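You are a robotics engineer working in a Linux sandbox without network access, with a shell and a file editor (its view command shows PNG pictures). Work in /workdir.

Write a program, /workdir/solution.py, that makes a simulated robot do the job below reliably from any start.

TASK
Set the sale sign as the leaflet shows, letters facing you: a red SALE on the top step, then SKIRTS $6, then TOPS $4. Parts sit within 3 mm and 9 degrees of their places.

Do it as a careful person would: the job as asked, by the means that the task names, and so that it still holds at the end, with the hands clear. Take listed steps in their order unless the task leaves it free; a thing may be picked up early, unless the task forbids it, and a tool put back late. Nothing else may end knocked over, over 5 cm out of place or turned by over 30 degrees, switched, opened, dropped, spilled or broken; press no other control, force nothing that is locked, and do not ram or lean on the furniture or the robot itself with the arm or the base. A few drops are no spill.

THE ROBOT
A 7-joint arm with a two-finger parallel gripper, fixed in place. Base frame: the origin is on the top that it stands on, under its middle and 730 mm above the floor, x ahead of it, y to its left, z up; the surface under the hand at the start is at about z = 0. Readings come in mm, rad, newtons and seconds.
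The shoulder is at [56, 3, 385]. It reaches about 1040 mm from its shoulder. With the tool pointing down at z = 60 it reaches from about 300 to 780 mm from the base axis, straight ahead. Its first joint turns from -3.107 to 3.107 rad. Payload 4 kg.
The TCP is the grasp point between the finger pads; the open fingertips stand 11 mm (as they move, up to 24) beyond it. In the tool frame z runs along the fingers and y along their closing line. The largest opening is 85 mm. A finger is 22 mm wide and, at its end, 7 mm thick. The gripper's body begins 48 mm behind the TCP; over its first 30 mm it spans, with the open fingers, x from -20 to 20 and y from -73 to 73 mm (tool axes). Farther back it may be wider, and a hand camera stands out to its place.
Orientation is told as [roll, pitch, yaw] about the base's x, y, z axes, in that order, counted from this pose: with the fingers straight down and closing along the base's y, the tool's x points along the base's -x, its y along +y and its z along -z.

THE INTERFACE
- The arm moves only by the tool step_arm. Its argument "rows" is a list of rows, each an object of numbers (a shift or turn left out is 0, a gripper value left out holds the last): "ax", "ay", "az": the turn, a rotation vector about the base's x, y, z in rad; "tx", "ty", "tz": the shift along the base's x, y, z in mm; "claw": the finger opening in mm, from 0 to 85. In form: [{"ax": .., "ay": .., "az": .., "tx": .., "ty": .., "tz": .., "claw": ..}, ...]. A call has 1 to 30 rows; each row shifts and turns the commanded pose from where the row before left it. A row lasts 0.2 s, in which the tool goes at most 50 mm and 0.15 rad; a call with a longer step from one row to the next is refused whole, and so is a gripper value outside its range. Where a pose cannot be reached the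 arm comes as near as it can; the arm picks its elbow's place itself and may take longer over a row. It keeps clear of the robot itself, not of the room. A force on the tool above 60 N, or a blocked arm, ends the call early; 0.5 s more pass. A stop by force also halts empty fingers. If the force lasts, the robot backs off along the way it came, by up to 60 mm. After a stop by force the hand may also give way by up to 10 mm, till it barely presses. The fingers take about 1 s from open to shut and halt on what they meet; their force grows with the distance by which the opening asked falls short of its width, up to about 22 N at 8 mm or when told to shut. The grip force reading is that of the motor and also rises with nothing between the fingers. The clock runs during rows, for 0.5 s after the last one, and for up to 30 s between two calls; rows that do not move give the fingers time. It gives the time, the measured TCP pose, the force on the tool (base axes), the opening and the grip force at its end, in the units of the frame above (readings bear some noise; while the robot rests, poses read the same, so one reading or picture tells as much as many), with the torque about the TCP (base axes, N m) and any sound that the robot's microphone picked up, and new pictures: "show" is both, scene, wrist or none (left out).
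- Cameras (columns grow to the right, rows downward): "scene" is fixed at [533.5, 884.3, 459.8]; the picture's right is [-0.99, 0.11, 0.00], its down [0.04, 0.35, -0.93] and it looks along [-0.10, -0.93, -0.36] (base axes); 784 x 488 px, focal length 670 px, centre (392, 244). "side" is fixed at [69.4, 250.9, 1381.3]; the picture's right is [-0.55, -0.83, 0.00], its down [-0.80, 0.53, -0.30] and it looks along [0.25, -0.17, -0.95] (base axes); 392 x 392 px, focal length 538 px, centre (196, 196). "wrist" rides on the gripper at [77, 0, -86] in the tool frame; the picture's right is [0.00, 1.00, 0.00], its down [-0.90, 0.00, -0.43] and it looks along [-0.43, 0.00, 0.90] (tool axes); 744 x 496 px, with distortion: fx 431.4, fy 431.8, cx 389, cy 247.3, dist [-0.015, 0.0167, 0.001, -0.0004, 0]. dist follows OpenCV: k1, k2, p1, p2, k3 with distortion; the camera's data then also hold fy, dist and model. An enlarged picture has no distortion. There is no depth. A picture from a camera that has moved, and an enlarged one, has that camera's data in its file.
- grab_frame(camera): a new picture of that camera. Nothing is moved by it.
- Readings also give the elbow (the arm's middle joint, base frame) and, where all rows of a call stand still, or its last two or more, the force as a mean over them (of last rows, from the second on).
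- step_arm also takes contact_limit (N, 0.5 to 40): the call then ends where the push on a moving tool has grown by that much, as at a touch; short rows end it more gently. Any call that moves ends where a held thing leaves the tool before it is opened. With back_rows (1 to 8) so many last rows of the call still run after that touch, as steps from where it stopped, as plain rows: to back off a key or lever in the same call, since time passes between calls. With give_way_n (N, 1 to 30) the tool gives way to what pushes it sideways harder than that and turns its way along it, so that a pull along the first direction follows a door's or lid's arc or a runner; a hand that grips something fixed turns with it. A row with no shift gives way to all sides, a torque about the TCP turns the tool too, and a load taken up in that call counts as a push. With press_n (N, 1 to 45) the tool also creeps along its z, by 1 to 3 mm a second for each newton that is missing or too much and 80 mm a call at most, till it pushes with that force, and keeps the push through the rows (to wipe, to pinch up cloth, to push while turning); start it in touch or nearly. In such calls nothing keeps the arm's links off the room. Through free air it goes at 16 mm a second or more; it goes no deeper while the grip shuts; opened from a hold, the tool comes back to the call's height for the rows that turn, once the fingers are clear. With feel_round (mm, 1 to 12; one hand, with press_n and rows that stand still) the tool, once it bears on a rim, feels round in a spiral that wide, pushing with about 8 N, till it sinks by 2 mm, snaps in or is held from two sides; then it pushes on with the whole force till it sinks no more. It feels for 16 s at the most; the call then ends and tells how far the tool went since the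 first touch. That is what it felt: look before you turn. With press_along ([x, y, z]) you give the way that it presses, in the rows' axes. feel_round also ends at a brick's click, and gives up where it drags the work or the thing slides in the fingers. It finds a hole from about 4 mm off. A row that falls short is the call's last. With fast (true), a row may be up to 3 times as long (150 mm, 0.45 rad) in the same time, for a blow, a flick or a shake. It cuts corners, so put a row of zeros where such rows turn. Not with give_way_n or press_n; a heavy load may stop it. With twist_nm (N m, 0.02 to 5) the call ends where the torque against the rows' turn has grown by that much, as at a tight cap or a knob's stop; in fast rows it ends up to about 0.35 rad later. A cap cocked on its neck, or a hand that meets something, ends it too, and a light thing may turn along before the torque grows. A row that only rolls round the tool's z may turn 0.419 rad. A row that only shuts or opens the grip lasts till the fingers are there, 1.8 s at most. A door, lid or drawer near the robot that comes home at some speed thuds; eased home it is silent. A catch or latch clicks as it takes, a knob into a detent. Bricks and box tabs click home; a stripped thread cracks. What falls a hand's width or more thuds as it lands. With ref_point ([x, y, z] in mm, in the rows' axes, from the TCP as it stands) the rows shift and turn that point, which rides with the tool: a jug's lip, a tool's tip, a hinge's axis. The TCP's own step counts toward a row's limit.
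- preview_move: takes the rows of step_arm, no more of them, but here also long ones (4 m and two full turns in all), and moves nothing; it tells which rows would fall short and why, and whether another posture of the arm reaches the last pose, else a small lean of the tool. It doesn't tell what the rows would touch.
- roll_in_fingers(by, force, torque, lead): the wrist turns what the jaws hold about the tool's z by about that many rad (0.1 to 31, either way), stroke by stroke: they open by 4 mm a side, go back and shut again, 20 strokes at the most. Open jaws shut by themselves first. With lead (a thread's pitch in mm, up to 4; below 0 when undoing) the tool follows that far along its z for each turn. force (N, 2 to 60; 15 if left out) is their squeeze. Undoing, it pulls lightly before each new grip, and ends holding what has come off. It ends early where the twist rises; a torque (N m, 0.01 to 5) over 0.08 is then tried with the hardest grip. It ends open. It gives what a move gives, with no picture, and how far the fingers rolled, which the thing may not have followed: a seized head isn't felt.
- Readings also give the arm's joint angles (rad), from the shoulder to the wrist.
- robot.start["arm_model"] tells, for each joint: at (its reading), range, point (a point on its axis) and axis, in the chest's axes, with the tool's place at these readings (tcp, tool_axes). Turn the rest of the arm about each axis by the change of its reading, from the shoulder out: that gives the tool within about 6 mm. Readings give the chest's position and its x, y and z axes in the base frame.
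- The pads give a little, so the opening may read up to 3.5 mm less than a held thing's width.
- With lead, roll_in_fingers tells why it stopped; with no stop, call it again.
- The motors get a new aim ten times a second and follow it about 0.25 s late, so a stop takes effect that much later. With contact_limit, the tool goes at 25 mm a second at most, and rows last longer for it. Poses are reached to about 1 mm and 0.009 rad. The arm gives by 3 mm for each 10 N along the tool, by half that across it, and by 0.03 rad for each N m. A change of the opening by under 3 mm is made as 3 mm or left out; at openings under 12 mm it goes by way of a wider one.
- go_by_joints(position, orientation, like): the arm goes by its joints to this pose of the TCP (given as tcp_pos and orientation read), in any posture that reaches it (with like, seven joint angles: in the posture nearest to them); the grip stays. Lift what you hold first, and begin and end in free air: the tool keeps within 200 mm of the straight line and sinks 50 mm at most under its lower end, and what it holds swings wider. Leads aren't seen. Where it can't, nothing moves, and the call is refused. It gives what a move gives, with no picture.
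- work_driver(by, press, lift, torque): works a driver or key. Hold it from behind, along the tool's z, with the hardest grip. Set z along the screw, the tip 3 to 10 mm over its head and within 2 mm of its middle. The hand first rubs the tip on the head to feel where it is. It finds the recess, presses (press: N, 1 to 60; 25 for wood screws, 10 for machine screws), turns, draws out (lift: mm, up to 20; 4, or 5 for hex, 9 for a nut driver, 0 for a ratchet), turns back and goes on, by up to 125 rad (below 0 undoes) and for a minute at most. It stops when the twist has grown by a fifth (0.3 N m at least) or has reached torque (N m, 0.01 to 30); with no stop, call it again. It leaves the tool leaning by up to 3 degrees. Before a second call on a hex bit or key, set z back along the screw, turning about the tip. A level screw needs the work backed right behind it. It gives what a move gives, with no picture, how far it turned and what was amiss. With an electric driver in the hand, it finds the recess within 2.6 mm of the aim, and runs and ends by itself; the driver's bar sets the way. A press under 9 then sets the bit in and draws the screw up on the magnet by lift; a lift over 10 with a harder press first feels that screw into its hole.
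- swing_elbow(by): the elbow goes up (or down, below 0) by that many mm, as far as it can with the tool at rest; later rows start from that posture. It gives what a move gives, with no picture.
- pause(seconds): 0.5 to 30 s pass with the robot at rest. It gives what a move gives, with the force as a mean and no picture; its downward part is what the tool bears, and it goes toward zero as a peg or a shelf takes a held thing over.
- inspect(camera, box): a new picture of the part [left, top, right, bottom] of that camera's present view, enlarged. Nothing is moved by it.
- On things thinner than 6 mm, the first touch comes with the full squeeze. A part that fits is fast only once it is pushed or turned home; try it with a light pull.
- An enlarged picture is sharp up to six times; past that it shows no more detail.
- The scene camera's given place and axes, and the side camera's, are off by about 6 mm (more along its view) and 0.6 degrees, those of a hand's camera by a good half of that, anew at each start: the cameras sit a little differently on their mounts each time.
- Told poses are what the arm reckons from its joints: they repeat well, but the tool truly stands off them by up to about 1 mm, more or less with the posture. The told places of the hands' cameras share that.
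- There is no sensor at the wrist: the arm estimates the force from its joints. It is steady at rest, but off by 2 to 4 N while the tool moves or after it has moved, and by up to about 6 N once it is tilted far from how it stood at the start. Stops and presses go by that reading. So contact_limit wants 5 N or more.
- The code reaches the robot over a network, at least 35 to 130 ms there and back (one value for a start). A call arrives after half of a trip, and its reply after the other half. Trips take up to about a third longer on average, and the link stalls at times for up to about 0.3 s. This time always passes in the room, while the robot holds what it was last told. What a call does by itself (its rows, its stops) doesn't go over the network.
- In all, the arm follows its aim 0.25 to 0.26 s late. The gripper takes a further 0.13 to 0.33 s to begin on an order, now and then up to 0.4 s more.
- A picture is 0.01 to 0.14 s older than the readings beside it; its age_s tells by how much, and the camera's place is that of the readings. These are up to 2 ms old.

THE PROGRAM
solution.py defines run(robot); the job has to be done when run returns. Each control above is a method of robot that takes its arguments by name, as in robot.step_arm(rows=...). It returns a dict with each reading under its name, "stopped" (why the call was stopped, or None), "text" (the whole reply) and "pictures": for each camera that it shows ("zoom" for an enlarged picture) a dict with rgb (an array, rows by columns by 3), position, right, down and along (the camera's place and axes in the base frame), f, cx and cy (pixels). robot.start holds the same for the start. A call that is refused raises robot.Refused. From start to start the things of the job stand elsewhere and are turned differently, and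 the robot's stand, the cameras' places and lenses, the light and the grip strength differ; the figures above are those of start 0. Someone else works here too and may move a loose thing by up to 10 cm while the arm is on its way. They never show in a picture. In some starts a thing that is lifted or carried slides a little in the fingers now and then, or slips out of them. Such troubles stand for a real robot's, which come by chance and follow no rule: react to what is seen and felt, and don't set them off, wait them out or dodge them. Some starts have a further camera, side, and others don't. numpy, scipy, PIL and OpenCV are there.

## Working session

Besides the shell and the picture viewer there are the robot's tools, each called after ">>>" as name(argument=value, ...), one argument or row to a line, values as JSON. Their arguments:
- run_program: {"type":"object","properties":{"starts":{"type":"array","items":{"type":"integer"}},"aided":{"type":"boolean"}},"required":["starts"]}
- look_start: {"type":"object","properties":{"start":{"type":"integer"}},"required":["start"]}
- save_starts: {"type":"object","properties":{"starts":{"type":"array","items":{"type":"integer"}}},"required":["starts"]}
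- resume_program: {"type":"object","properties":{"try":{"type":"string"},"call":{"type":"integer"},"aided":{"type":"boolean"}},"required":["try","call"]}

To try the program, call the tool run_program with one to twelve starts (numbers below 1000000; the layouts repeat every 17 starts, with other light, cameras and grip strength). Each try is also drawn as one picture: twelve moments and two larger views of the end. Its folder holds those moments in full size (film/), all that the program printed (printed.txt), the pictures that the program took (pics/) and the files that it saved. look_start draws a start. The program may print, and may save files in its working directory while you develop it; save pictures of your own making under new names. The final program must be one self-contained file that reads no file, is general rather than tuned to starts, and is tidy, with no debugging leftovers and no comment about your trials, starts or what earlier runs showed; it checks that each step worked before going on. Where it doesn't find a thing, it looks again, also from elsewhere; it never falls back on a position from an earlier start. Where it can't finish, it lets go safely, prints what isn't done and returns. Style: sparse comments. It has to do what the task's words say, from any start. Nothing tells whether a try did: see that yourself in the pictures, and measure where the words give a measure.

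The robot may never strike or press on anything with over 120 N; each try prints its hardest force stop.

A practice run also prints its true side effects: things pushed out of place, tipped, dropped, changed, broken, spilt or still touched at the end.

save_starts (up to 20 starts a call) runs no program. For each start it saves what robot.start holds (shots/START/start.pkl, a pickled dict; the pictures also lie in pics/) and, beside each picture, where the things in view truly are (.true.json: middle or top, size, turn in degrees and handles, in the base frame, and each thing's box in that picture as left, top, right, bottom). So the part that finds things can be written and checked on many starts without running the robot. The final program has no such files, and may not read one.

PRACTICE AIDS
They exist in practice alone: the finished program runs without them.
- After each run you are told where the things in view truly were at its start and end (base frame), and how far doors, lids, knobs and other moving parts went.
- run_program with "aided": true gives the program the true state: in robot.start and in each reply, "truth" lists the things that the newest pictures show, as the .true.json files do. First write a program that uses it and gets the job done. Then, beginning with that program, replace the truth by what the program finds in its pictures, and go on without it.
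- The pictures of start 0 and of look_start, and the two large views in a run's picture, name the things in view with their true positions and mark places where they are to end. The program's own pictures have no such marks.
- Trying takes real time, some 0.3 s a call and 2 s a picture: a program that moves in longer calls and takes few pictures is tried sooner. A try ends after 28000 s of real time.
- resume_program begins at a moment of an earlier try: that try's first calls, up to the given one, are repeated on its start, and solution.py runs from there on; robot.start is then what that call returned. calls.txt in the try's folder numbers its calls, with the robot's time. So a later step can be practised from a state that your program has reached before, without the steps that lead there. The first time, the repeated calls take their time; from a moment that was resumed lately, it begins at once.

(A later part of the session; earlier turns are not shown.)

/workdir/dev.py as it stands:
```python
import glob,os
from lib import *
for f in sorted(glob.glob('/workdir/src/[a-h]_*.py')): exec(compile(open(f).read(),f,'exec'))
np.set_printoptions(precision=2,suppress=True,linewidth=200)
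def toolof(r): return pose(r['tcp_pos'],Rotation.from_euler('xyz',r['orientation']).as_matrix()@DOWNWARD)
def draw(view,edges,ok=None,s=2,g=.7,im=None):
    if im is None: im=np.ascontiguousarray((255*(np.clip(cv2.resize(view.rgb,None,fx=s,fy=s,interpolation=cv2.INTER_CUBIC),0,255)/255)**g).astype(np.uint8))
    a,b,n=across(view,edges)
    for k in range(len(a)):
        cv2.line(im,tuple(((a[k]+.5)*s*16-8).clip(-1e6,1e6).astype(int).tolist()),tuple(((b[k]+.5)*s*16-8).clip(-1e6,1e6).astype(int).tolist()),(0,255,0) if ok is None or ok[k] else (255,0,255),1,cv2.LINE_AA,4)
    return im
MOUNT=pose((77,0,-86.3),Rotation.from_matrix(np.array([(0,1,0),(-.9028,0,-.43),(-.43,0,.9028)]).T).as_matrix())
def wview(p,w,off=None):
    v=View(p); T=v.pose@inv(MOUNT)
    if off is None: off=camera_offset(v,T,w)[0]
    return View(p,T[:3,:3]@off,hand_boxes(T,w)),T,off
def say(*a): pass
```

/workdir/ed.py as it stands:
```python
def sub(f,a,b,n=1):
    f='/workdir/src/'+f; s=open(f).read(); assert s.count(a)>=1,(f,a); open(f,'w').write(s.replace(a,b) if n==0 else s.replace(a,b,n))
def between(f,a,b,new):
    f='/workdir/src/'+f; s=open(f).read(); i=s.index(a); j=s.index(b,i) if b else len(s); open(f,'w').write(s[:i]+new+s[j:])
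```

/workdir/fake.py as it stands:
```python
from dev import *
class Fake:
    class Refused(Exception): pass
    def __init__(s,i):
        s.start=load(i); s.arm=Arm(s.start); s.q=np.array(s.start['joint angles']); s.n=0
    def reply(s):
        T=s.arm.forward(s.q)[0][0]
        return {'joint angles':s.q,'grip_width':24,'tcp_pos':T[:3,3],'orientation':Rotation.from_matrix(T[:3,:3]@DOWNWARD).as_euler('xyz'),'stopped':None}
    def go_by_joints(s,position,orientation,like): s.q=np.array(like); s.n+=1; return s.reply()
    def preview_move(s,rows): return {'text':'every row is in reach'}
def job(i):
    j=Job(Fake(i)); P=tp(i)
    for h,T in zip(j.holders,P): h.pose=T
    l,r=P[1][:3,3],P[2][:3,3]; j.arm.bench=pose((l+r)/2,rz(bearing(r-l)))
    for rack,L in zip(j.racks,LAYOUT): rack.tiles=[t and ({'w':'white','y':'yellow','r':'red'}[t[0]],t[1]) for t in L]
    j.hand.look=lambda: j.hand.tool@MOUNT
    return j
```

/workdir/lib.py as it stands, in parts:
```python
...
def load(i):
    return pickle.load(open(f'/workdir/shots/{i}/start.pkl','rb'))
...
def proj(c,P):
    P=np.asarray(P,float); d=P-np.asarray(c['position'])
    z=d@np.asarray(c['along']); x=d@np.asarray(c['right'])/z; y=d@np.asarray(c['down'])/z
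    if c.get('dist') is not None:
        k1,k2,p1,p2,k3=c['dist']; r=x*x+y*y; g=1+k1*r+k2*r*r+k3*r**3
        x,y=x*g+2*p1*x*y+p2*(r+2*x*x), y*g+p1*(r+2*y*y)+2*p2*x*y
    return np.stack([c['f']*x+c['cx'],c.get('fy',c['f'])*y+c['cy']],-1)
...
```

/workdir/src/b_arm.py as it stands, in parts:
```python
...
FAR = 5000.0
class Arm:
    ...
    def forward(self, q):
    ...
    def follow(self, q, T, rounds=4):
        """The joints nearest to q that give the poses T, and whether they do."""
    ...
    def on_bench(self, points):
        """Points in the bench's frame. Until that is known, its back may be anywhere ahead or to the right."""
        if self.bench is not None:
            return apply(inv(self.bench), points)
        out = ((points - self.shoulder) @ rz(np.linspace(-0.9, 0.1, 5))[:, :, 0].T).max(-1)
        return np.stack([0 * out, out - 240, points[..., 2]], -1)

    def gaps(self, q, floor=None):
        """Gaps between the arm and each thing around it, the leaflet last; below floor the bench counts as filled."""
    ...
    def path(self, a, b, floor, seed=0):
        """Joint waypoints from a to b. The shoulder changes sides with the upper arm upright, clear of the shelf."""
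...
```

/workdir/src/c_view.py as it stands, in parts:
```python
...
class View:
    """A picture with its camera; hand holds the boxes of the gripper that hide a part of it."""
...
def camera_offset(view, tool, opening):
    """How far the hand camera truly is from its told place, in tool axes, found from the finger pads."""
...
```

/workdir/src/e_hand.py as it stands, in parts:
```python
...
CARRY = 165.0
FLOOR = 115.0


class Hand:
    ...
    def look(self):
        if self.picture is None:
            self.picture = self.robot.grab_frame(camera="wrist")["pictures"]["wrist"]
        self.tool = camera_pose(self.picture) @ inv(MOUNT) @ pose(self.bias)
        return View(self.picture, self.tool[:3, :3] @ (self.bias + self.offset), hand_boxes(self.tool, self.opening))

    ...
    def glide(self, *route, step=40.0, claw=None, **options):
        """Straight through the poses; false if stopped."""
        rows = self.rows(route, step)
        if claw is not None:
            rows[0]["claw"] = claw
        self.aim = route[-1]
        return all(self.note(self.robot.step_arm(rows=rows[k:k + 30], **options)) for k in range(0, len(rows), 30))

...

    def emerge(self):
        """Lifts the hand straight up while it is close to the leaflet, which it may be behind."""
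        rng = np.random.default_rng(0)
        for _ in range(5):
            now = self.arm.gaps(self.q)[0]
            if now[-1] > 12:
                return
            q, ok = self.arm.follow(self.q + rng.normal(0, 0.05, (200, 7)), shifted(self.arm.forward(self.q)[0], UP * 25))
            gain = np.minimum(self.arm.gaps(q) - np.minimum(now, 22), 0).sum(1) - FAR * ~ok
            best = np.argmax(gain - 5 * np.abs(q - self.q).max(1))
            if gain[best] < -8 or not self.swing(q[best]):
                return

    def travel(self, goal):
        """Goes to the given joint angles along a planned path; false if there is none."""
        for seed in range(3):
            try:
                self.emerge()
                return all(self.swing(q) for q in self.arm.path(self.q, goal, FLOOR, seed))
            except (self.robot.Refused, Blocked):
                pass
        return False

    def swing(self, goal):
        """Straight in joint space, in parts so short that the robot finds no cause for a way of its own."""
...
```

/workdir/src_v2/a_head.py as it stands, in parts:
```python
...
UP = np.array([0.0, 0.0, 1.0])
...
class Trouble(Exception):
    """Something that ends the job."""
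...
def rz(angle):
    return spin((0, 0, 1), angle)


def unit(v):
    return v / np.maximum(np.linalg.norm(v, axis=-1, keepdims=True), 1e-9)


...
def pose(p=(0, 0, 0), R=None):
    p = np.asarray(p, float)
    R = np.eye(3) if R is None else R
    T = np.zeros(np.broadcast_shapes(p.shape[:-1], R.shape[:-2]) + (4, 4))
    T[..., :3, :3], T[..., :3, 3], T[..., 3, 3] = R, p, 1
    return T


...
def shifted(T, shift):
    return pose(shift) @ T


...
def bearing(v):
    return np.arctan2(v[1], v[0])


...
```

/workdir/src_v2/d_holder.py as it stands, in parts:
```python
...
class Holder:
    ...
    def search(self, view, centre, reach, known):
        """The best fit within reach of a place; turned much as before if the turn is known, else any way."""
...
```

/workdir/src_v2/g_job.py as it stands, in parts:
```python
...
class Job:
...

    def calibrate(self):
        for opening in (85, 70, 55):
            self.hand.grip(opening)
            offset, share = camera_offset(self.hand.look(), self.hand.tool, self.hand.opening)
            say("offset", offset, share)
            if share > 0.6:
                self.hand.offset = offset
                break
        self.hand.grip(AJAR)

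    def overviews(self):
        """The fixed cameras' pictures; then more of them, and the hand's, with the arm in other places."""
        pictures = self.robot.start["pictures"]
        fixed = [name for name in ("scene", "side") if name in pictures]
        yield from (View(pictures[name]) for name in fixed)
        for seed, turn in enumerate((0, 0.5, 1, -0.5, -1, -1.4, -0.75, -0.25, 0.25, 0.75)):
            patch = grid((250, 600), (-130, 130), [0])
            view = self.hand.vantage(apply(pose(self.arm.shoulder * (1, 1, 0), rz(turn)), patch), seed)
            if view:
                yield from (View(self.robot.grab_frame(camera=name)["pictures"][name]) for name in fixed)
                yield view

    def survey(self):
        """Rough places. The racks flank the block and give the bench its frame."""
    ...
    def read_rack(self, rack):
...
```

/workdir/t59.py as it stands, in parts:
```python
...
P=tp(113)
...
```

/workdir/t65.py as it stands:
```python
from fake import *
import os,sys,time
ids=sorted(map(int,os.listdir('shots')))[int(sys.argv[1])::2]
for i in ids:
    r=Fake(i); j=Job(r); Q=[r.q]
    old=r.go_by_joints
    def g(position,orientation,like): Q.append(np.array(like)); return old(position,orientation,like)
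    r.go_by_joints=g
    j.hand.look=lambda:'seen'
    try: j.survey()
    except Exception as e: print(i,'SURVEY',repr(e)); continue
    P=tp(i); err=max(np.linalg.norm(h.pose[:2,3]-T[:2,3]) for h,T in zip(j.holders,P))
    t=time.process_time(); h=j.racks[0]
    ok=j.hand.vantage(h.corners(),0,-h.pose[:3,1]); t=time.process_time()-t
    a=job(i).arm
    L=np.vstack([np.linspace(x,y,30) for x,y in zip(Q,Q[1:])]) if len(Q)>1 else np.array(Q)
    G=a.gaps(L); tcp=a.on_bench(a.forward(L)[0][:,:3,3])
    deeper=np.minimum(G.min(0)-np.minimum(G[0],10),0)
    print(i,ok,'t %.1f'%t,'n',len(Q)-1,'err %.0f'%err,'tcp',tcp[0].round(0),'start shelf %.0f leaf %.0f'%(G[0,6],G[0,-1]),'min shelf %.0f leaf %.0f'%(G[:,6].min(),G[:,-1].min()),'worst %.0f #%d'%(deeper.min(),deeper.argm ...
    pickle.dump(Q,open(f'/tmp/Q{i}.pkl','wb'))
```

View /workdir/v/a.png

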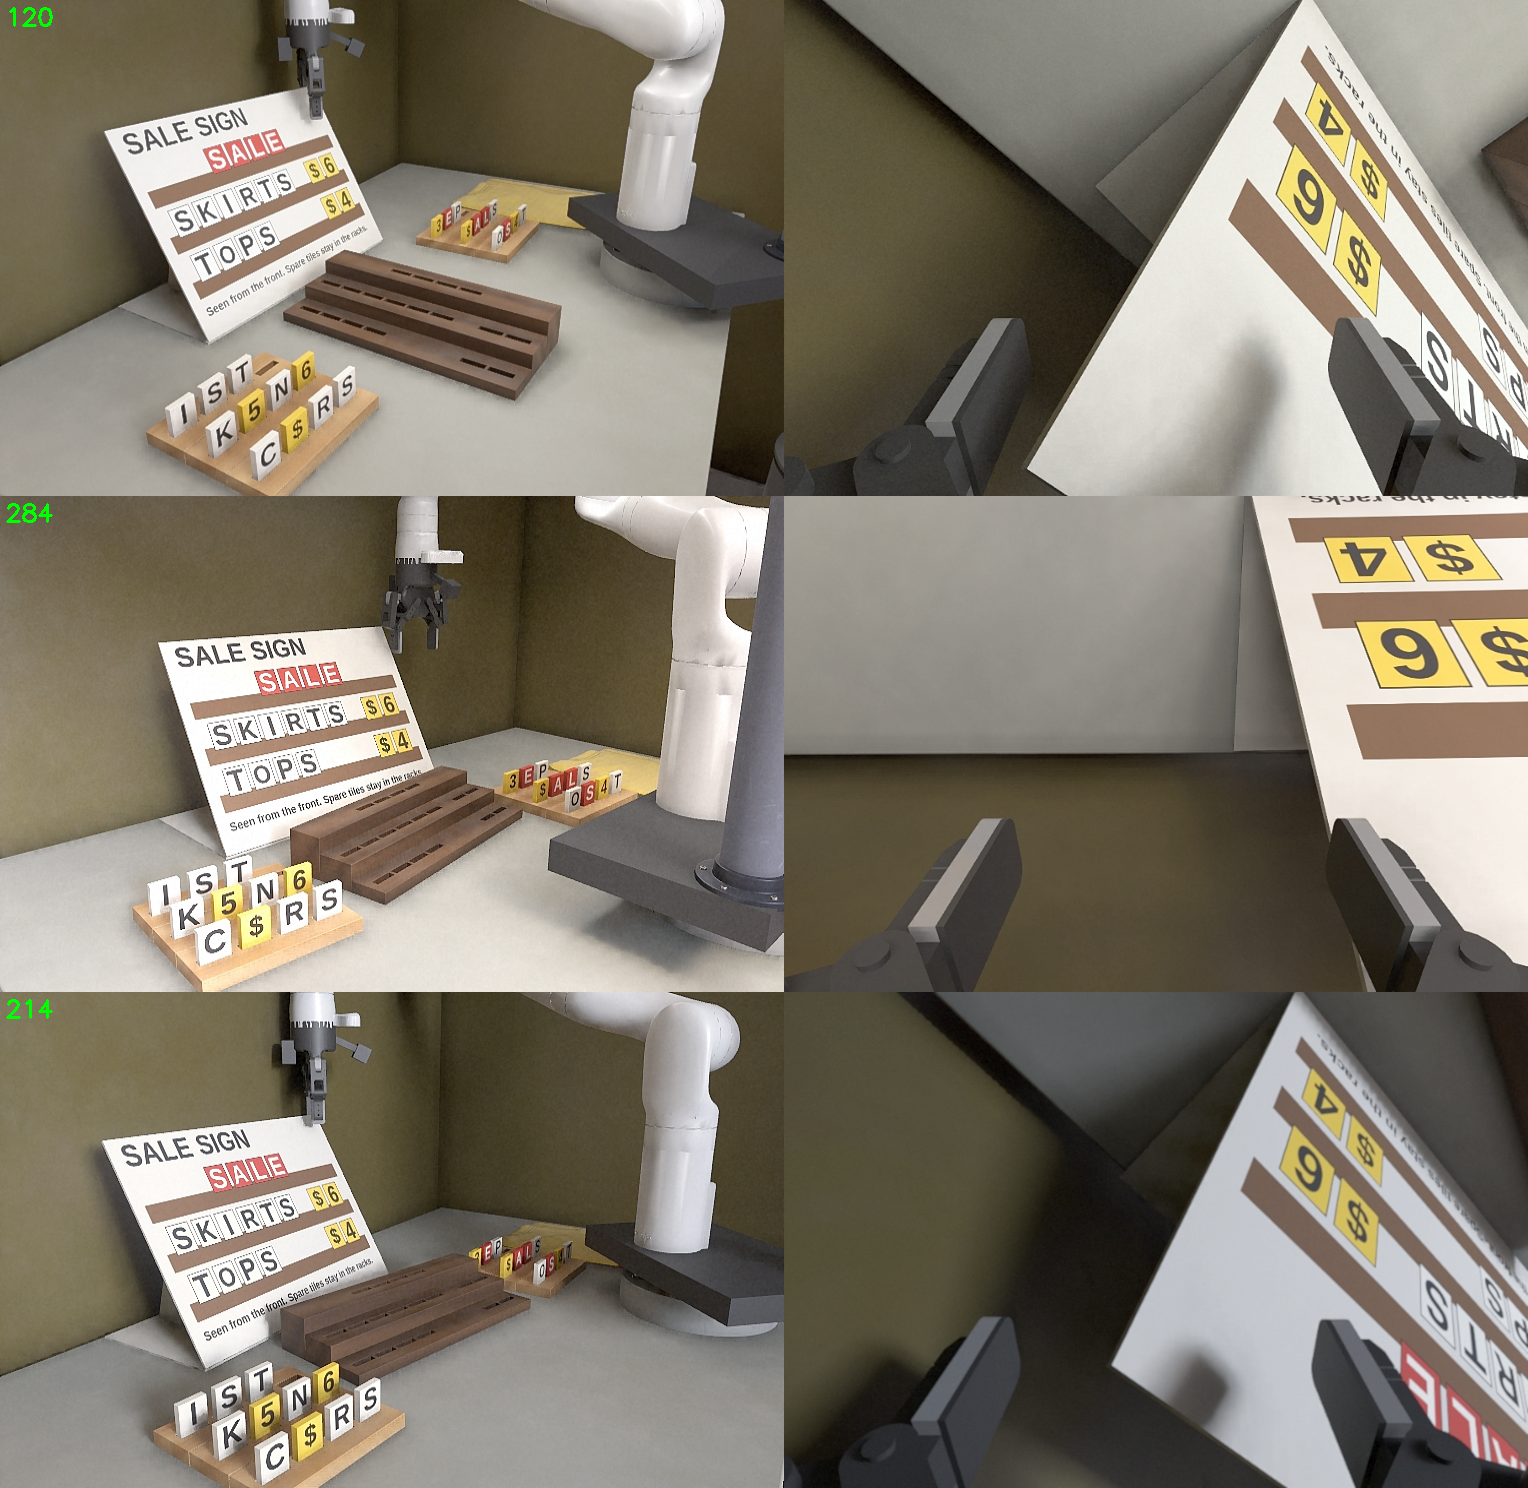

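```bash
cd /workdir && python - <<'E'
import cv2,numpy as np
ims=[cv2.imread(f'runs/025_start120/film/{n}') for n in ('00_0s.png','01_63s.png','02_73s.png')]
c=[ims[0][0:160,180:340],ims[1][0:160,180:340],ims[2][0:160,400:560]]
cv2.imwrite('v/a.png',np.hstack([cv2.resize((255*(x/255)**.6).astype(np.uint8),None,fx=3,fy=3,interpolation=cv2.INTER_CUBIC) for x in c]))
E
cat > t68.py <<'E'
from fake import *
def tri(obs):
    A=np.zeros((3,3));b=np.zeros(3)
    for c,uv in obs:
        d=unit(ray(c,uv)); M=np.eye(3)-np.outer(d,d); A+=M; b+=M@np.array(c['position'])
    return np.linalg.solve(A,b)
for i,w,left in ((120,(244,468),(104,129*488/496)),(214,(328,373),(103,147*488/496))):
    s=load(i);P=s['pictures'];j=job(i); off=camera_offset(j.hand.look() if False else View(P['wrist']),j.hand.tool,85.2)[0]
    c=dict(P['wrist']); c['position']=np.array(c['position'])+j.hand.tool[:3,:3]@off
    print(i,[j.arm.on_bench(onz(c,w,z)).round(0) for z in (220,235,250,265)])
    for z in (220,235,250,265): print('  scene px',z,proj(P['scene'],onz(c,w,z))*(1,496/488))
E
python t68.py
cat > solution.py <<'E'
import numpy as np
def run(robot):
    r=robot.start; print(r['tcp_pos'],r['elbow'])
    for k in range(3):
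        r=robot.step_arm(rows=[{'tz':2.5}]*16,contact_limit=8,show='scene')
        print(r['tcp_pos'],r['elbow'],r['stopped'],r['wrist_force'])
        if r['stopped']: break
    robot.step_arm(rows=[{'tz':-5}]*2)
E
```

```text
120 [array([184., 353., 220.]), array([193., 334., 235.]), array([201., 315., 250.]), array([210., 296., 265.])]
  scene px 220 [270.52 113.05]
  scene px 235 [281.18 104.84]
  scene px 250 [291.99  96.52]
  scene px 265 [302.93  88.09]
214 [array([139., 368., 220.]), array([146., 357., 235.]), array([154., 345., 250.]), array([161., 334., 265.])]
  scene px 220 [288.96 143.41]
  scene px 235 [296.47 134.59]
  scene px 250 [304.02 125.71]
  scene px 265 [311.63 116.76]
```

View /workdir/v/a.png

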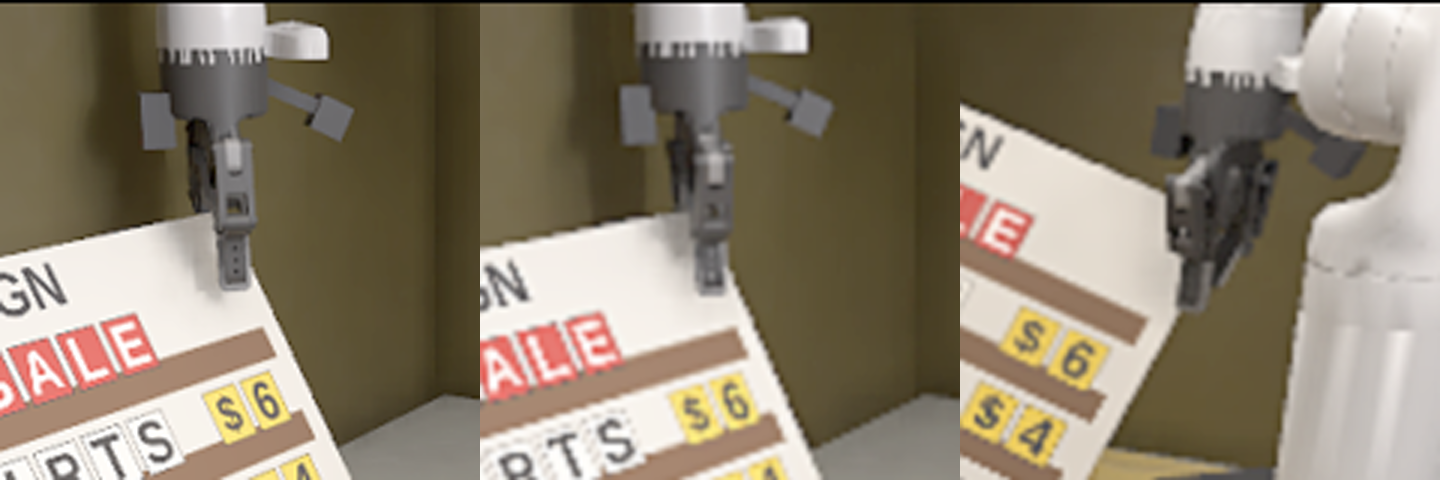

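>>> run_program(
  starts=[120,284,214,10],
  aided=true,
)

```text
start 120: the program ran to its end; ended at 11 s after 4 calls; force stops 0; side effects: none; picture: runs/032_start120/film.png
truly, at the start (base frame, mm): sign block middle [452.0, 55.0, 28.0], turned 132.0 degrees; letter tile middle [208.0, -184.0, 27.0], turned -135.0 degrees; letter tile middle [249.0, -225.0, 27.0], turned -135.0 degrees; letter tile middle [218.0, -256.0, 27.0], turned -135.0 degrees; letter tile middle [290.0, -266.0, 27.0], turned -135.0 degrees; letter tile middle [723.0, 168.0, 27.0], turned -138.0 degrees; letter tile middle [716.0, 240.0, 27.0], turned -138.0 degrees; letter tile middle [755.0, 197.0, 27.0], turned -138.0 degrees; letter tile middle [613.0, 224.0, 27.0], turned -138.0 degrees; letter tile middle [147.0, -245.0, 27.0], turned -135.0 degrees; letter tile middle [582.0, 195.0, 27.0], turned -138.0 degrees; price tile middle [279.0, -195.0, 27.0], turned -135.0 degrees; price tile middle [621.0, 153.0, 27.0], turned -138.0 degrees; letter tile middle [692.0, 139.0, 27.0], turned -138.0 degrees; letter tile middle [238.0, -154.0, 27.0], turned -135.0 degrees; letter tile middle [259.0, -297.0, 27.0], turned -135.0 degrees
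truly, at the end (base frame, mm): sign block middle [452.0, 55.0, 28.0], turned 132.0 degrees; letter tile middle [208.0, -184.0, 27.0], turned -135.0 degrees; letter tile middle [249.0, -225.0, 27.0], turned -135.0 degrees; letter tile middle [218.0, -256.0, 27.0], turned -135.0 degrees; letter tile middle [290.0, -266.0, 27.0], turned -135.0 degrees; letter tile middle [723.0, 168.0, 27.0], turned -138.0 degrees; letter tile middle [716.0, 240.0, 27.0], turned -138.0 degrees; letter tile middle [755.0, 197.0, 27.0], turned -138.0 degrees; letter tile middle [613.0, 224.0, 27.0], turned -138.0 degrees; letter tile middle [147.0, -245.0, 27.0], turned -135.0 degrees; letter tile middle [582.0, 195.0, 27.0], turned -138.0 degrees; price tile middle [279.0, -195.0, 27.0], turned -135.0 degrees; price tile middle [621.0, 153.0, 27.0], turned -138.0 degrees; letter tile middle [692.0, 139.0, 27.0], turned -138.0 degrees; letter tile middle [238.0, -154.0, 27.0], turned -135.0 degrees; letter tile middle [259.0, -297.0, 27.0], turned -135.0 degrees
[518.8, -351.6, 232.6] [211.1, -379.1, 488.0]
[518.9, -351.7, 272.5] [226.0, -377.1, 470.2] None [-0.7, 0.5, 0.8]
[517.8, -350.5, 307.0] [243.0, -369.9, 465.9] None [0.3, 1.1, 0.0]
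[514.8, -345.8, 307.1] [243.0, -368.9, 470.1] None [0.8, -0.5, -0.1]

start 284: the program ran to its end; ended at 11 s after 4 calls; force stops 0; side effects: none; picture: runs/032_start284/film.png
truly, at the start (base frame, mm): sign block middle [375.0, 146.0, 28.0], turned -80.0 degrees; letter tile middle [277.0, -134.0, 27.0], turned -90.0 degrees; letter tile middle [335.0, -134.0, 27.0], turned -90.0 degrees; letter tile middle [335.0, -177.0, 27.0], turned -90.0 degrees; letter tile middle [393.0, -134.0, 27.0], turned -90.0 degrees; letter tile middle [401.0, 461.0, 27.0], turned -94.0 degrees; letter tile middle [345.0, 508.0, 27.0], turned -94.0 degrees; letter tile middle [403.0, 504.0, 27.0], turned -94.0 degrees; letter tile middle [282.0, 425.0, 27.0], turned -94.0 degrees; letter tile middle [277.0, -220.0, 27.0], turned -90.0 degrees; letter tile middle [279.0, 383.0, 27.0], turned -94.0 degrees; price tile middle [335.0, -91.0, 27.0], turned -90.0 degrees; price tile middle [337.0, 379.0, 27.0], turned -94.0 degrees; letter tile middle [398.0, 418.0, 27.0], turned -94.0 degrees; letter tile middle [277.0, -91.0, 27.0], turned -90.0 degrees; letter tile middle [393.0, -177.0, 27.0], turned -90.0 degrees
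truly, at the end (base frame, mm): sign block middle [375.0, 146.0, 28.0], turned -80.0 degrees; letter tile middle [277.0, -134.0, 27.0], turned -90.0 degrees; letter tile middle [335.0, -134.0, 27.0], turned -90.0 degrees; letter tile middle [335.0, -177.0, 27.0], turned -90.0 degrees; letter tile middle [393.0, -134.0, 27.0], turned -90.0 degrees; letter tile middle [401.0, 461.0, 27.0], turned -94.0 degrees; letter tile middle [345.0, 508.0, 27.0], turned -94.0 degrees; letter tile middle [403.0, 504.0, 27.0], turned -94.0 degrees; letter tile middle [282.0, 425.0, 27.0], turned -94.0 degrees; letter tile middle [277.0, -220.0, 27.0], turned -90.0 degrees; letter tile middle [279.0, 383.0, 27.0], turned -94.0 degrees; price tile middle [335.0, -91.0, 27.0], turned -90.0 degrees; price tile middle [337.0, 379.0, 27.0], turned -94.0 degrees; letter tile middle [398.0, 418.0, 27.0], turned -94.0 degrees; letter tile middle [277.0, -91.0, 27.0], turned -90.0 degrees; letter tile middle [393.0, -177.0, 27.0], turned -90.0 degrees
[620.2, -92.0, 232.6] [365.1, -269.1, 494.1]
[620.5, -92.1, 272.9] [362.9, -259.8, 519.1] None [-1.8, 0.0, -0.7]
[619.1, -92.0, 307.0] [356.8, -249.0, 549.1] None [-2.0, 1.4, -0.9]
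[616.8, -91.4, 307.3] [360.9, -245.1, 548.0] stopped in row 8: the arm was blocked (forearm on something outside); the commanded pose is now the measured one [-0.4, 1.1, -0.8]

start 214: the program ran to its end; ended at 7 s after 3 calls; force stops 0; side effects: none; picture: runs/032_start214/film.png
truly, at the start (base frame, mm): sign block middle [435.0, -11.0, 28.0], turned -147.0 degrees; letter tile middle [172.0, -149.0, 27.0], turned -135.0 degrees; letter tile middle [213.0, -190.0, 27.0], turned -135.0 degrees; letter tile middle [183.0, -220.0, 27.0], turned -135.0 degrees; letter tile middle [254.0, -231.0, 27.0], turned -135.0 degrees; letter tile middle [685.0, 199.0, 27.0], turned -140.0 degrees; letter tile middle [680.0, 271.0, 27.0], turned -140.0 degrees; letter tile middle [718.0, 226.0, 27.0], turned -140.0 degrees; letter tile middle [577.0, 260.0, 27.0], turned -140.0 degrees; letter tile middle [111.0, -210.0, 27.0], turned -135.0 degrees; letter tile middle [544.0, 232.0, 27.0], turned -140.0 degrees; price tile middle [244.0, -159.0, 27.0], turned -135.0 degrees; price tile middle [582.0, 188.0, 27.0], turned -140.0 degrees; letter tile middle [652.0, 171.0, 27.0], turned -140.0 degrees; letter tile middle [203.0, -118.0, 27.0], turned -135.0 degrees; letter tile middle [224.0, -261.0, 27.0], turned -135.0 degrees
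truly, at the end (base frame, mm): sign block middle [435.0, -11.0, 28.0], turned -147.0 degrees; letter tile middle [172.0, -149.0, 27.0], turned -135.0 degrees; letter tile middle [213.0, -190.0, 27.0], turned -135.0 degrees; letter tile middle [183.0, -220.0, 27.0], turned -135.0 degrees; letter tile middle [254.0, -231.0, 27.0], turned -135.0 degrees; letter tile middle [685.0, 199.0, 27.0], turned -140.0 degrees; letter tile middle [680.0, 271.0, 27.0], turned -140.0 degrees; letter tile middle [718.0, 226.0, 27.0], turned -140.0 degrees; letter tile middle [577.0, 260.0, 27.0], turned -140.0 degrees; letter tile middle [111.0, -210.0, 27.0], turned -135.0 degrees; letter tile middle [544.0, 232.0, 27.0], turned -140.0 degrees; price tile middle [244.0, -159.0, 27.0], turned -135.0 degrees; price tile middle [582.0, 188.0, 27.0], turned -140.0 degrees; letter tile middle [652.0, 171.0, 27.0], turned -140.0 degrees; letter tile middle [203.0, -118.0, 27.0], turned -135.0 degrees; letter tile middle [224.0, -261.0, 27.0], turned -135.0 degrees
[536.9, -323.6, 266.5] [225.0, -351.2, 547.2]
[536.6, -324.0, 306.2] [231.1, -350.1, 545.2] None [0.2, -0.7, -2.5]
[533.6, -323.3, 307.5] [235.9, -352.0, 533.1] stopped in row 6: the arm was blocked (hand on something outside); the commanded pose is now the measured one [0.9, -1.0, -0.8]

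start 10: the program ran to its end; ended at 10 s after 4 calls; force stops 0; side effects: none; picture: runs/032_start10/film.png
truly, at the start (base frame, mm): sign block middle [435.0, -11.0, 28.0], turned -147.0 degrees; letter tile middle [172.0, -149.0, 27.0], turned -135.0 degrees; letter tile middle [213.0, -190.0, 27.0], turned -135.0 degrees; letter tile middle [183.0, -220.0, 27.0], turned -135.0 degrees; letter tile middle [254.0, -231.0, 27.0], turned -135.0 degrees; letter tile middle [685.0, 199.0, 27.0], turned -140.0 degrees; letter tile middle [680.0, 271.0, 27.0], turned -140.0 degrees; letter tile middle [718.0, 226.0, 27.0], turned -140.0 degrees; letter tile middle [577.0, 260.0, 27.0], turned -140.0 degrees; letter tile middle [111.0, -210.0, 27.0], turned -135.0 degrees; letter tile middle [544.0, 232.0, 27.0], turned -140.0 degrees; price tile middle [244.0, -159.0, 27.0], turned -135.0 degrees; price tile middle [582.0, 188.0, 27.0], turned -140.0 degrees; letter tile middle [652.0, 171.0, 27.0], turned -140.0 degrees; letter tile middle [203.0, -118.0, 27.0], turned -135.0 degrees; letter tile middle [224.0, -261.0, 27.0], turned -135.0 degrees
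truly, at the end (base frame, mm): sign block middle [435.0, -11.0, 28.0], turned -147.0 degrees; letter tile middle [172.0, -149.0, 27.0], turned -135.0 degrees; letter tile middle [213.0, -190.0, 27.0], turned -135.0 degrees; letter tile middle [183.0, -220.0, 27.0], turned -135.0 degrees; letter tile middle [254.0, -231.0, 27.0], turned -135.0 degrees; letter tile middle [685.0, 199.0, 27.0], turned -140.0 degrees; letter tile middle [680.0, 271.0, 27.0], turned -140.0 degrees; letter tile middle [718.0, 226.0, 27.0], turned -140.0 degrees; letter tile middle [577.0, 260.0, 27.0], turned -140.0 degrees; letter tile middle [111.0, -210.0, 27.0], turned -135.0 degrees; letter tile middle [544.0, 232.0, 27.0], turned -140.0 degrees; price tile middle [244.0, -159.0, 27.0], turned -135.0 degrees; price tile middle [582.0, 188.0, 27.0], turned -140.0 degrees; letter tile middle [652.0, 171.0, 27.0], turned -140.0 degrees; letter tile middle [203.0, -118.0, 27.0], turned -135.0 degrees; letter tile middle [224.0, -261.0, 27.0], turned -135.0 degrees
[380.9, -387.2, 233.2] [78.0, -412.9, 464.1]
[380.4, -387.2, 273.6] [90.1, -412.2, 466.0] None [-1.0, 2.3, 0.8]
[379.2, -387.1, 307.2] [105.2, -409.9, 468.1] None [-1.2, -0.2, 0.2]
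[378.1, -386.6, 307.4] [103.8, -410.0, 469.1] stopped in row 3: the arm was blocked (hand on something outside); the commanded pose is now the measured one [0.0, 1.1, 0.5]
```

```bash
cd /workdir && cat > /tmp/e2.py <<'E'
import sys; sys.path.insert(0,'/workdir')
from ed import *
between('e_hand.py','    def emerge(self):','    def travel(self, goal):','''    def emerge(self):
        """Leaves the leaflet, whose edge may be between the open fingers: up over its top, then toward the shoulder."""
        arm, rng = self.arm, np.random.default_rng(0)
        for _ in range(12):
            if arm.gaps(self.q)[0, -1] > 50:
                return
            T = arm.forward(self.q)[0][0]
            rise = min(HEADROOM - T[2, 3], 22)
            step = UP * rise if rise > 3 else 25 * unit((arm.shoulder - T[:3, 3]) * (1, 1, 0))
            goals = shifted(T, step) @ pose(R=rz(rng.normal(0, 0.04, 300)))
            q, ok = arm.follow(self.q + rng.normal(0, 0.05, (300, 7)), goals)
            cost = (arm.forward(q)[1][:, 3, 2] / 10 - np.minimum(arm.gaps(q), 22).sum(1)
                    + 30 * np.abs(q - self.q).max(1) + FAR * ~ok)
            if not ok.any() or not self.swing(q[cost.argmin()]):
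                return

''')
sub('e_hand.py','''                self.emerge()
                return all(''','''                return all(''')
sub('e_hand.py','FLOOR = 115.0\n','FLOOR = 115.0\nHEADROOM = 293.0\n')
sub('g_job.py','''    def calibrate(self):
''','''    def ready_hand(self):
        """Gets the fingers clear, finds the camera's true place from them and sets them ajar."""
        self.hand.emerge()
''')
sub('g_job.py','''        yield from (View(pictures[name]) for name in fixed)
''','''        yield from (View(pictures[name]) for name in fixed)
        self.ready_hand()
''')
E
python /tmp/e2.py; grep -n "def survey" -A22 src/g_job.py; grep -n "def work" -A16 src/g_job.py; cat src/y_blind.py
```

```text
51:    def survey(self):
52-        """Rough places. The racks flank the block and give the bench its frame."""
53-        blocks, racks = [], []
54-        for view in self.overviews():
55-            blocks += [(*patch, view) for patch in self.block.patches(view, (0, 0), 850, 1)]
56-            racks += [(*patch, view) for patch in self.racks[0].patches(view, (0, 0), 850, 2)]
57-            for found in sorted(itertools.product(blocks, racks, racks), key=lambda f: -min(p[0] for p in f)):
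58-                middle, left, right = (patch[1][:3, 3] for patch in found)
59-                if (min(patch[0] for patch in found) > 0.33 and np.cross(right, left)[2] > 0
60-                        and np.linalg.norm(right - left) > 450 and np.linalg.norm((left + right) / 2 - middle) < 200):
61-                    for holder, (_, T, seen) in zip(self.holders, found):
62-                        holder.pose = pose(T[:3, 3], rz(bearing(right - left)))
63-                        holder.pose = level(holder.search(seen, T[:3, 3], 30, holder is not self.block)[0])
64-                    left, right = (rack.pose[:3, 3] for rack in self.racks)
65-                    self.arm.bench = pose((left + right) / 2, rz(bearing(right - left)))
66-                    return
67-        raise Trouble("the block and the racks are not found")
68-
69-    def locate(self, holder, known=True, facing=False, first=0):
70-        """Finds a holder with the hand camera, from the front if asked; gives the picture and the pose in it."""
71-        for seed in range(first, first + 6):
72-            view = self.hand.vantage(holder.corners(), seed, -holder.pose[:3, 1] if facing else None)
73-            T, share = holder.search(view, holder.pose[:3, 3], 140, known) if view else (None, 0)
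462:    def work(self):
463-        self.calibrate()
464-        self.survey()
465-        for rack in self.racks:
466-            self.read_rack(rack)
467-        self.locate(self.block, False)
468-        for _ in range(3):
469-            self.set_tiles()
470-            self.confirm(self.block, [k for k, tile in enumerate(self.block.tiles) if tile])
471-            if not self.stray:
472-                break
473-
474-
475-def run(robot):
476-    job = Job(watch(robot))
477-    try:
478-        job.work()


plain_survey = Job.survey


def blind_survey(self):
    if RNG.random() < BLIND:
        self.robot.start = dict(self.robot.start, pictures={})
        say("NOTE blind survey")
    plain_survey(self)
    say("NOTE survey", *[h.pose for h in self.holders])


Job.survey = blind_survey
```

```bash
cd /workdir && cat > /tmp/e3.py <<'E'
import sys; sys.path.insert(0,'/workdir')
from ed import *
sub('g_job.py','''                    left, right = (rack.pose[:3, 3] for rack in self.racks)
                    self.arm.bench = pose((left + right) / 2, rz(bearing(right - left)))
                    return
        raise Trouble("the block and the racks are not found")
''','''                    return
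        raise Trouble("the block and the racks are not found")

    def frame_bench(self):
        left, right = (rack.pose[:3, 3] for rack in self.racks)
        self.arm.bench = pose((left + right) / 2, rz(bearing(right - left)))
''')
sub('g_job.py','"""Rough places. The racks flank the block and give the bench its frame."""','"""Rough places of the block and of the racks that flank it."""')
sub('g_job.py','''        self.calibrate()
        self.survey()
        for rack in self.racks:
            self.read_rack(rack)
''','''        self.survey()
        self.frame_bench()
        self.ready_hand()
        for rack in self.racks:
            self.read_rack(rack)
        self.frame_bench()
''')
E
python /tmp/e3.py; grep -n calibrate src/*.py; sed -i 's/    try: j.survey()/    try: j.survey(); j.frame_bench(); j.hand.emerge(); ne=len(Q)-1/; s/,.n.,len(Q)-1,/,"n",len(Q)-1,"emerge",ne,/' t65.py; cat >> t65.py <<'E'
    if ne:
        E=np.array(Q[:ne+1]); T,pts,_=a.forward(E); print('   E',i,a.on_bench(T[-1,:3,3]).round(0),'elbow',a.on_bench(pts[:,3])[:,2].round(0),'dq',np.abs(np.diff(E,axis=0)).max(1).round(2),'gap',a.gaps(E[-1])[0,-1].round(0),'then',G[30*ne:,-1].min().round(0),'zmax',tcp[tcp[:,1]>-40,2].max().round(0),flush=True)
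E
export OMP_NUM_THREADS=1 OPENBLAS_NUM_THREADS=1; timeout 560 python t65.py 0 > /tmp/a.txt & timeout 560 python t65.py 1 > /tmp/b.txt; wait; cat /tmp/a.txt /tmp/b.txt > /tmp/c.txt; wc -l /tmp/c.txt; python - <<'E'
import re
for l in open('/tmp/c.txt'):
    m=re.search(r't (\S+) n (\d+) emerge (\d+) err (\d+).*start shelf (\S+) leaf (\S+) min.*worst (\S+)',l)
    if not m or 'None' in l or float(m[1])>4 or int(m[3]) or float(m[7])<-2: print(l.rstrip())
E
```

```text
122 /tmp/c.txt
10 seen t 0.8 n 9 emerge 4 err 10 tcp [307. 259. 233.] start shelf 10 leaf 32 min shelf -49 leaf 32 worst -59 #6
   E 10 [304. 234. 293.] elbow [464. 467. 479. 488. 466.] dq [0.06 0.03 0.03 0.1 ] gap 50.0 then 36.0 zmax 293.0
16 seen t 11.9 n 10 emerge 0 err 11 tcp [ 59. 118. 233.] start shelf -33 leaf 118 min shelf -33 leaf 118 worst 0 #0
120 seen t 25.2 n 15 emerge 6 err 16 tcp [185. 281. 232.] start shelf 11 leaf -21 min shelf -50 leaf -21 worst -60 #6
   E 120 [195. 206. 293.] elbow [488. 485. 489. 490. 467. 460. 460.] dq [0.08 0.06 0.06 0.11 0.1  0.1 ] gap 73.0 then 73.0 zmax 293.0
207 seen t 0.9 n 8 emerge 2 err 35 tcp [129. 207. 233.] start shelf 10 leaf 42 min shelf -34 leaf 42 worst -44 #6
   E 207 [129. 207. 277.] elbow [517. 503. 490.] dq [0.11 0.12] gap 65.0 then 54.0 zmax 277.0
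215 seen t 0.9 n 7 emerge 2 err 14 tcp [246. 231. 234.] start shelf 10 leaf 22 min shelf -34 leaf 22 worst -44 #6
   E 215 [246. 231. 278.] elbow [470. 469. 482.] dq [0.08 0.03] gap 45.0 then 34.0 zmax 278.0
237 seen t 5.8 n 8 emerge 0 err 10 tcp [-171.   24.  281.] start shelf -37 leaf 223 min shelf -37 leaf 203 worst 0 #0
271 seen t 11.9 n 8 emerge 0 err 13 tcp [-171.   23.  281.] start shelf -37 leaf 223 min shelf -37 leaf 198 worst 0 #0
15 seen t 0.9 n 7 emerge 2 err 12 tcp [159. 207. 233.] start shelf -16 leaf 42 min shelf -34 leaf 42 worst -18 #6
   E 15 [159. 207. 277.] elbow [550. 537. 524.] dq [0.11 0.11] gap 65.0 then 61.0 zmax 277.0
214 seen t 0.2 n 9 emerge 7 err 13 tcp [151. 324. 267.] start shelf -23 leaf -18 min shelf -49 leaf -18 worst -26 #6
   E 214 [174. 201. 293.] elbow [548. 549. 550. 542. 531. 503. 480. 460.] dq [0.06 0.01 0.11 0.11 0.13 0.1  0.09] gap 77.0 then 72.0 zmax 293.0
222 seen t 0.9 n 6 emerge 1 err 49 tcp [280. 208. 234.] start shelf 5 leaf 42 min shelf -13 leaf 31 worst -18 #6
   E 222 [280. 208. 256.] elbow [529. 516.] dq [0.11] gap 53.0 then 31.0 zmax 256.0
228 seen t 1.0 n 8 emerge 2 err 8 tcp [171. 221. 234.] start shelf 10 leaf 30 min shelf -34 leaf 30 worst -44 #6
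   E 228 [171. 221. 278.] elbow [523. 510. 496.] dq [0.11 0.12] gap 53.0 then 48.0 zmax 278.0
256 seen t 0.7 n 6 emerge 1 err 6 tcp [318. 195. 234.] start shelf 10 leaf 52 min shelf -12 leaf 49 worst -22 #6
   E 256 [318. 195. 256.] elbow [471. 469.] dq [0.08] gap 63.0 then 49.0 zmax 256.0
258 seen t 0.8 n 10 emerge 4 err 29 tcp [ 98. 233. 233.] start shelf 11 leaf 20 min shelf -49 leaf 20 worst -59 #6
   E 258 [ 98. 208. 293.] elbow [509. 508. 503. 505. 484.] dq [0.08 0.09 0.05 0.1 ] gap 72.0 then 71.0 zmax 293.0
284 None t 183.0 n 5 emerge 5 err 21 tcp [233. 285. 232.] start shelf 11 leaf -25 min shelf -49 leaf -25 worst -59 #6Traceback (most recent call last):
  File "/workdir/t65.py", line 22, in <module>
    E=np.array(Q[:ne+1]); T,pts,_=a.forward(E); print('   E',i,a.on_bench(T[-1,:3,3]).round(0),'elbow',a.on_bench(pts[:,3])[:,2].round(0),'dq',np.abs(np.diff(E,axis=0)).max(1).round(2),'gap',a.gaps(E[-1])[0,-1].round(0),'then',G[30*ne:,-1].min().round(0),'zmax',tcp[tcp[:,1]>-40,2].max().round(0),flush=True)
                                                                                                                                                                                                                                   ~~~~~~~~~~~~~~~~^^
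    return umr_minimum(a, axis, None, out, keepdims, initial, where)
ValueError: zero-size array to reduction operation minimum which has no identity
```

```bash
cd /workdir && cat > t69.py <<'E'
from fake import *
import os,collections
C=collections.defaultdict(list)
for i in sorted(map(int,os.listdir('shots'))):
    q=np.array(load(i)['joint angles']); C[tuple(np.sign(q[[1,3,5]]).astype(int).tolist())].append(i)
    if q[3]<0 or q[5]<0 or abs(q[4])>1.6:
        j=job(i); T,pts,_=j.arm.forward(q); print(i,q,j.arm.on_bench(T[0,:3,3]).round(0),j.arm.on_bench(pts[0,3]).round(0))
for k,v in C.items(): print(k,len(v),v if len(v)<25 else '')
E
python t69.py; grep -h "^2[89]" /tmp/c.txt | cut -c1-60 | wc -l
```

```text
284 [-0.69  1.32 -1.64  1.27 -1.79 -1.71 -0.61] [233. 285. 232.] [412.  31. 493.]
(-1, 1, 1) 18 [0, 8, 16, 120, 209, 224, 237, 243, 247, 250, 261, 262, 263, 270, 271, 275, 289, 292]
(1, 1, 1) 100 
(1, 1, -1) 1 [284]
13
```

>>> save_starts(
  starts=[300,301,302,303,304,305,306,307,308,309,310,311,312,313,314,315,316,317,318,319],
)

```text
shots/300: start.pkl, pics/000_scene.true.json, pics/000_wrist.true.json, pics/000_side.true.json
shots/301: start.pkl, pics/000_scene.true.json, pics/000_wrist.true.json, pics/000_side.true.json
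shots/302: start.pkl, pics/000_scene.true.json, pics/000_wrist.true.json, pics/000_side.true.json
shots/303: start.pkl, pics/000_scene.true.json, pics/000_wrist.true.json, pics/000_side.true.json
shots/304: start.pkl, pics/000_scene.true.json, pics/000_wrist.true.json, pics/000_side.true.json
shots/305: start.pkl, pics/000_scene.true.json, pics/000_wrist.true.json, pics/000_side.true.json
shots/306: start.pkl, pics/000_scene.true.json, pics/000_wrist.true.json, pics/000_side.true.json
shots/307: start.pkl, pics/000_scene.true.json, pics/000_wrist.true.json, pics/000_side.true.json
shots/308: start.pkl, pics/000_scene.true.json, pics/000_wrist.true.json, pics/000_side.true.json
shots/309: start.pkl, pics/000_scene.true.json, pics/000_wrist.true.json, pics/000_side.true.json
shots/310: start.pkl, pics/000_scene.true.json, pics/000_wrist.true.json, pics/000_side.true.json
shots/311: start.pkl, pics/000_scene.true.json, pics/000_wrist.true.json, pics/000_side.true.json
shots/312: start.pkl, pics/000_scene.true.json, pics/000_wrist.true.json, pics/000_side.true.json
shots/313: start.pkl, pics/000_scene.true.json, pics/000_wrist.true.json, pics/000_side.true.json
shots/314: start.pkl, pics/000_scene.true.json, pics/000_wrist.true.json, pics/000_side.true.json
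shots/315: start.pkl, pics/000_scene.true.json, pics/000_wrist.true.json, pics/000_side.true.json
shots/316: start.pkl, pics/000_scene.true.json, pics/000_wrist.true.json, pics/000_side.true.json
shots/317: start.pkl, pics/000_scene.true.json, pics/000_wrist.true.json, pics/000_side.true.json
shots/318: start.pkl, pics/000_scene.true.json, pics/000_wrist.true.json, pics/000_side.true.json
shots/319: start.pkl, pics/000_scene.true.json, pics/000_wrist.true.json, pics/000_side.true.json
```

>>> save_starts(
  starts=[320,321,322,323,324,325,326,327,328,329,330,331,332,333,334,335,336,337,338,339],
)

```text
shots/320: start.pkl, pics/000_scene.true.json, pics/000_wrist.true.json, pics/000_side.true.json
shots/321: start.pkl, pics/000_scene.true.json, pics/000_wrist.true.json, pics/000_side.true.json
shots/322: start.pkl, pics/000_scene.true.json, pics/000_wrist.true.json, pics/000_side.true.json
shots/323: start.pkl, pics/000_scene.true.json, pics/000_wrist.true.json, pics/000_side.true.json
shots/324: start.pkl, pics/000_scene.true.json, pics/000_wrist.true.json, pics/000_side.true.json
shots/325: start.pkl, pics/000_scene.true.json, pics/000_wrist.true.json, pics/000_side.true.json
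shots/326: start.pkl, pics/000_scene.true.json, pics/000_wrist.true.json, pics/000_side.true.json
shots/327: start.pkl, pics/000_scene.true.json, pics/000_wrist.true.json, pics/000_side.true.json
shots/328: start.pkl, pics/000_scene.true.json, pics/000_wrist.true.json, pics/000_side.true.json
shots/329: start.pkl, pics/000_scene.true.json, pics/000_wrist.true.json, pics/000_side.true.json
shots/330: start.pkl, pics/000_scene.true.json, pics/000_wrist.true.json, pics/000_side.true.json
shots/331: start.pkl, pics/000_scene.true.json, pics/000_wrist.true.json, pics/000_side.true.json
shots/332: start.pkl, pics/000_scene.true.json, pics/000_wrist.true.json, pics/000_side.true.json
shots/333: start.pkl, pics/000_scene.true.json, pics/000_wrist.true.json, pics/000_side.true.json
shots/334: start.pkl, pics/000_scene.true.json, pics/000_wrist.true.json, pics/000_side.true.json
shots/335: start.pkl, pics/000_scene.true.json, pics/000_wrist.true.json, pics/000_side.true.json
shots/336: start.pkl, pics/000_scene.true.json, pics/000_wrist.true.json, pics/000_side.true.json
shots/337: start.pkl, pics/000_scene.true.json, pics/000_wrist.true.json, pics/000_side.true.json
shots/338: start.pkl, pics/000_scene.true.json, pics/000_wrist.true.json, pics/000_side.true.json
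shots/339: start.pkl, pics/000_scene.true.json, pics/000_wrist.true.json, pics/000_side.true.json
```

>>> save_starts(
  starts=[340,341,342,343,344,345,346,347,348,349,350,351,352,353,354,355,356,357,358,359],
)

```text
shots/340: start.pkl, pics/000_scene.true.json, pics/000_wrist.true.json, pics/000_side.true.json
shots/341: start.pkl, pics/000_scene.true.json, pics/000_wrist.true.json, pics/000_side.true.json
shots/342: start.pkl, pics/000_scene.true.json, pics/000_wrist.true.json, pics/000_side.true.json
shots/343: start.pkl, pics/000_scene.true.json, pics/000_wrist.true.json, pics/000_side.true.json
shots/344: start.pkl, pics/000_scene.true.json, pics/000_wrist.true.json, pics/000_side.true.json
shots/345: start.pkl, pics/000_scene.true.json, pics/000_wrist.true.json, pics/000_side.true.json
shots/346: start.pkl, pics/000_scene.true.json, pics/000_wrist.true.json, pics/000_side.true.json
shots/347: start.pkl, pics/000_scene.true.json, pics/000_wrist.true.json, pics/000_side.true.json
shots/348: start.pkl, pics/000_scene.true.json, pics/000_wrist.true.json, pics/000_side.true.json
shots/349: start.pkl, pics/000_scene.true.json, pics/000_wrist.true.json, pics/000_side.true.json
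shots/350: start.pkl, pics/000_scene.true.json, pics/000_wrist.true.json, pics/000_side.true.json
shots/351: start.pkl, pics/000_scene.true.json, pics/000_wrist.true.json, pics/000_side.true.json
shots/352: start.pkl, pics/000_scene.true.json, pics/000_wrist.true.json, pics/000_side.true.json
shots/353: start.pkl, pics/000_scene.true.json, pics/000_wrist.true.json, pics/000_side.true.json
shots/354: start.pkl, pics/000_scene.true.json, pics/000_wrist.true.json, pics/000_side.true.json
shots/355: start.pkl, pics/000_scene.true.json, pics/000_wrist.true.json, pics/000_side.true.json
shots/356: start.pkl, pics/000_scene.true.json, pics/000_wrist.true.json, pics/000_side.true.json
shots/357: start.pkl, pics/000_scene.true.json, pics/000_wrist.true.json, pics/000_side.true.json
shots/358: start.pkl, pics/000_scene.true.json, pics/000_wrist.true.json, pics/000_side.true.json
shots/359: start.pkl, pics/000_scene.true.json, pics/000_wrist.true.json, pics/000_side.true.json
```

>>> save_starts(
  starts=[360,361,362,363,364,365,366,367,368,369,370,371,372,373,374,375,376,377,378,379],
)

```text
shots/360: start.pkl, pics/000_scene.true.json, pics/000_wrist.true.json, pics/000_side.true.json
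shots/361: start.pkl, pics/000_scene.true.json, pics/000_wrist.true.json, pics/000_side.true.json
shots/362: start.pkl, pics/000_scene.true.json, pics/000_wrist.true.json, pics/000_side.true.json
shots/363: start.pkl, pics/000_scene.true.json, pics/000_wrist.true.json, pics/000_side.true.json
shots/364: start.pkl, pics/000_scene.true.json, pics/000_wrist.true.json, pics/000_side.true.json
shots/365: start.pkl, pics/000_scene.true.json, pics/000_wrist.true.json, pics/000_side.true.json
shots/366: start.pkl, pics/000_scene.true.json, pics/000_wrist.true.json, pics/000_side.true.json
shots/367: start.pkl, pics/000_scene.true.json, pics/000_wrist.true.json, pics/000_side.true.json
shots/368: start.pkl, pics/000_scene.true.json, pics/000_wrist.true.json, pics/000_side.true.json
shots/369: start.pkl, pics/000_scene.true.json, pics/000_wrist.true.json, pics/000_side.true.json
shots/370: start.pkl, pics/000_scene.true.json, pics/000_wrist.true.json, pics/000_side.true.json
shots/371: start.pkl, pics/000_scene.true.json, pics/000_wrist.true.json, pics/000_side.true.json
shots/372: start.pkl, pics/000_scene.true.json, pics/000_wrist.true.json, pics/000_side.true.json
shots/373: start.pkl, pics/000_scene.true.json, pics/000_wrist.true.json, pics/000_side.true.json
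shots/374: start.pkl, pics/000_scene.true.json, pics/000_wrist.true.json, pics/000_side.true.json
shots/375: start.pkl, pics/000_scene.true.json, pics/000_wrist.true.json, pics/000_side.true.json
shots/376: start.pkl, pics/000_scene.true.json, pics/000_wrist.true.json, pics/000_side.true.json
shots/377: start.pkl, pics/000_scene.true.json, pics/000_wrist.true.json, pics/000_side.true.json
shots/378: start.pkl, pics/000_scene.true.json, pics/000_wrist.true.json, pics/000_side.true.json
shots/379: start.pkl, pics/000_scene.true.json, pics/000_wrist.true.json, pics/000_side.true.json
```

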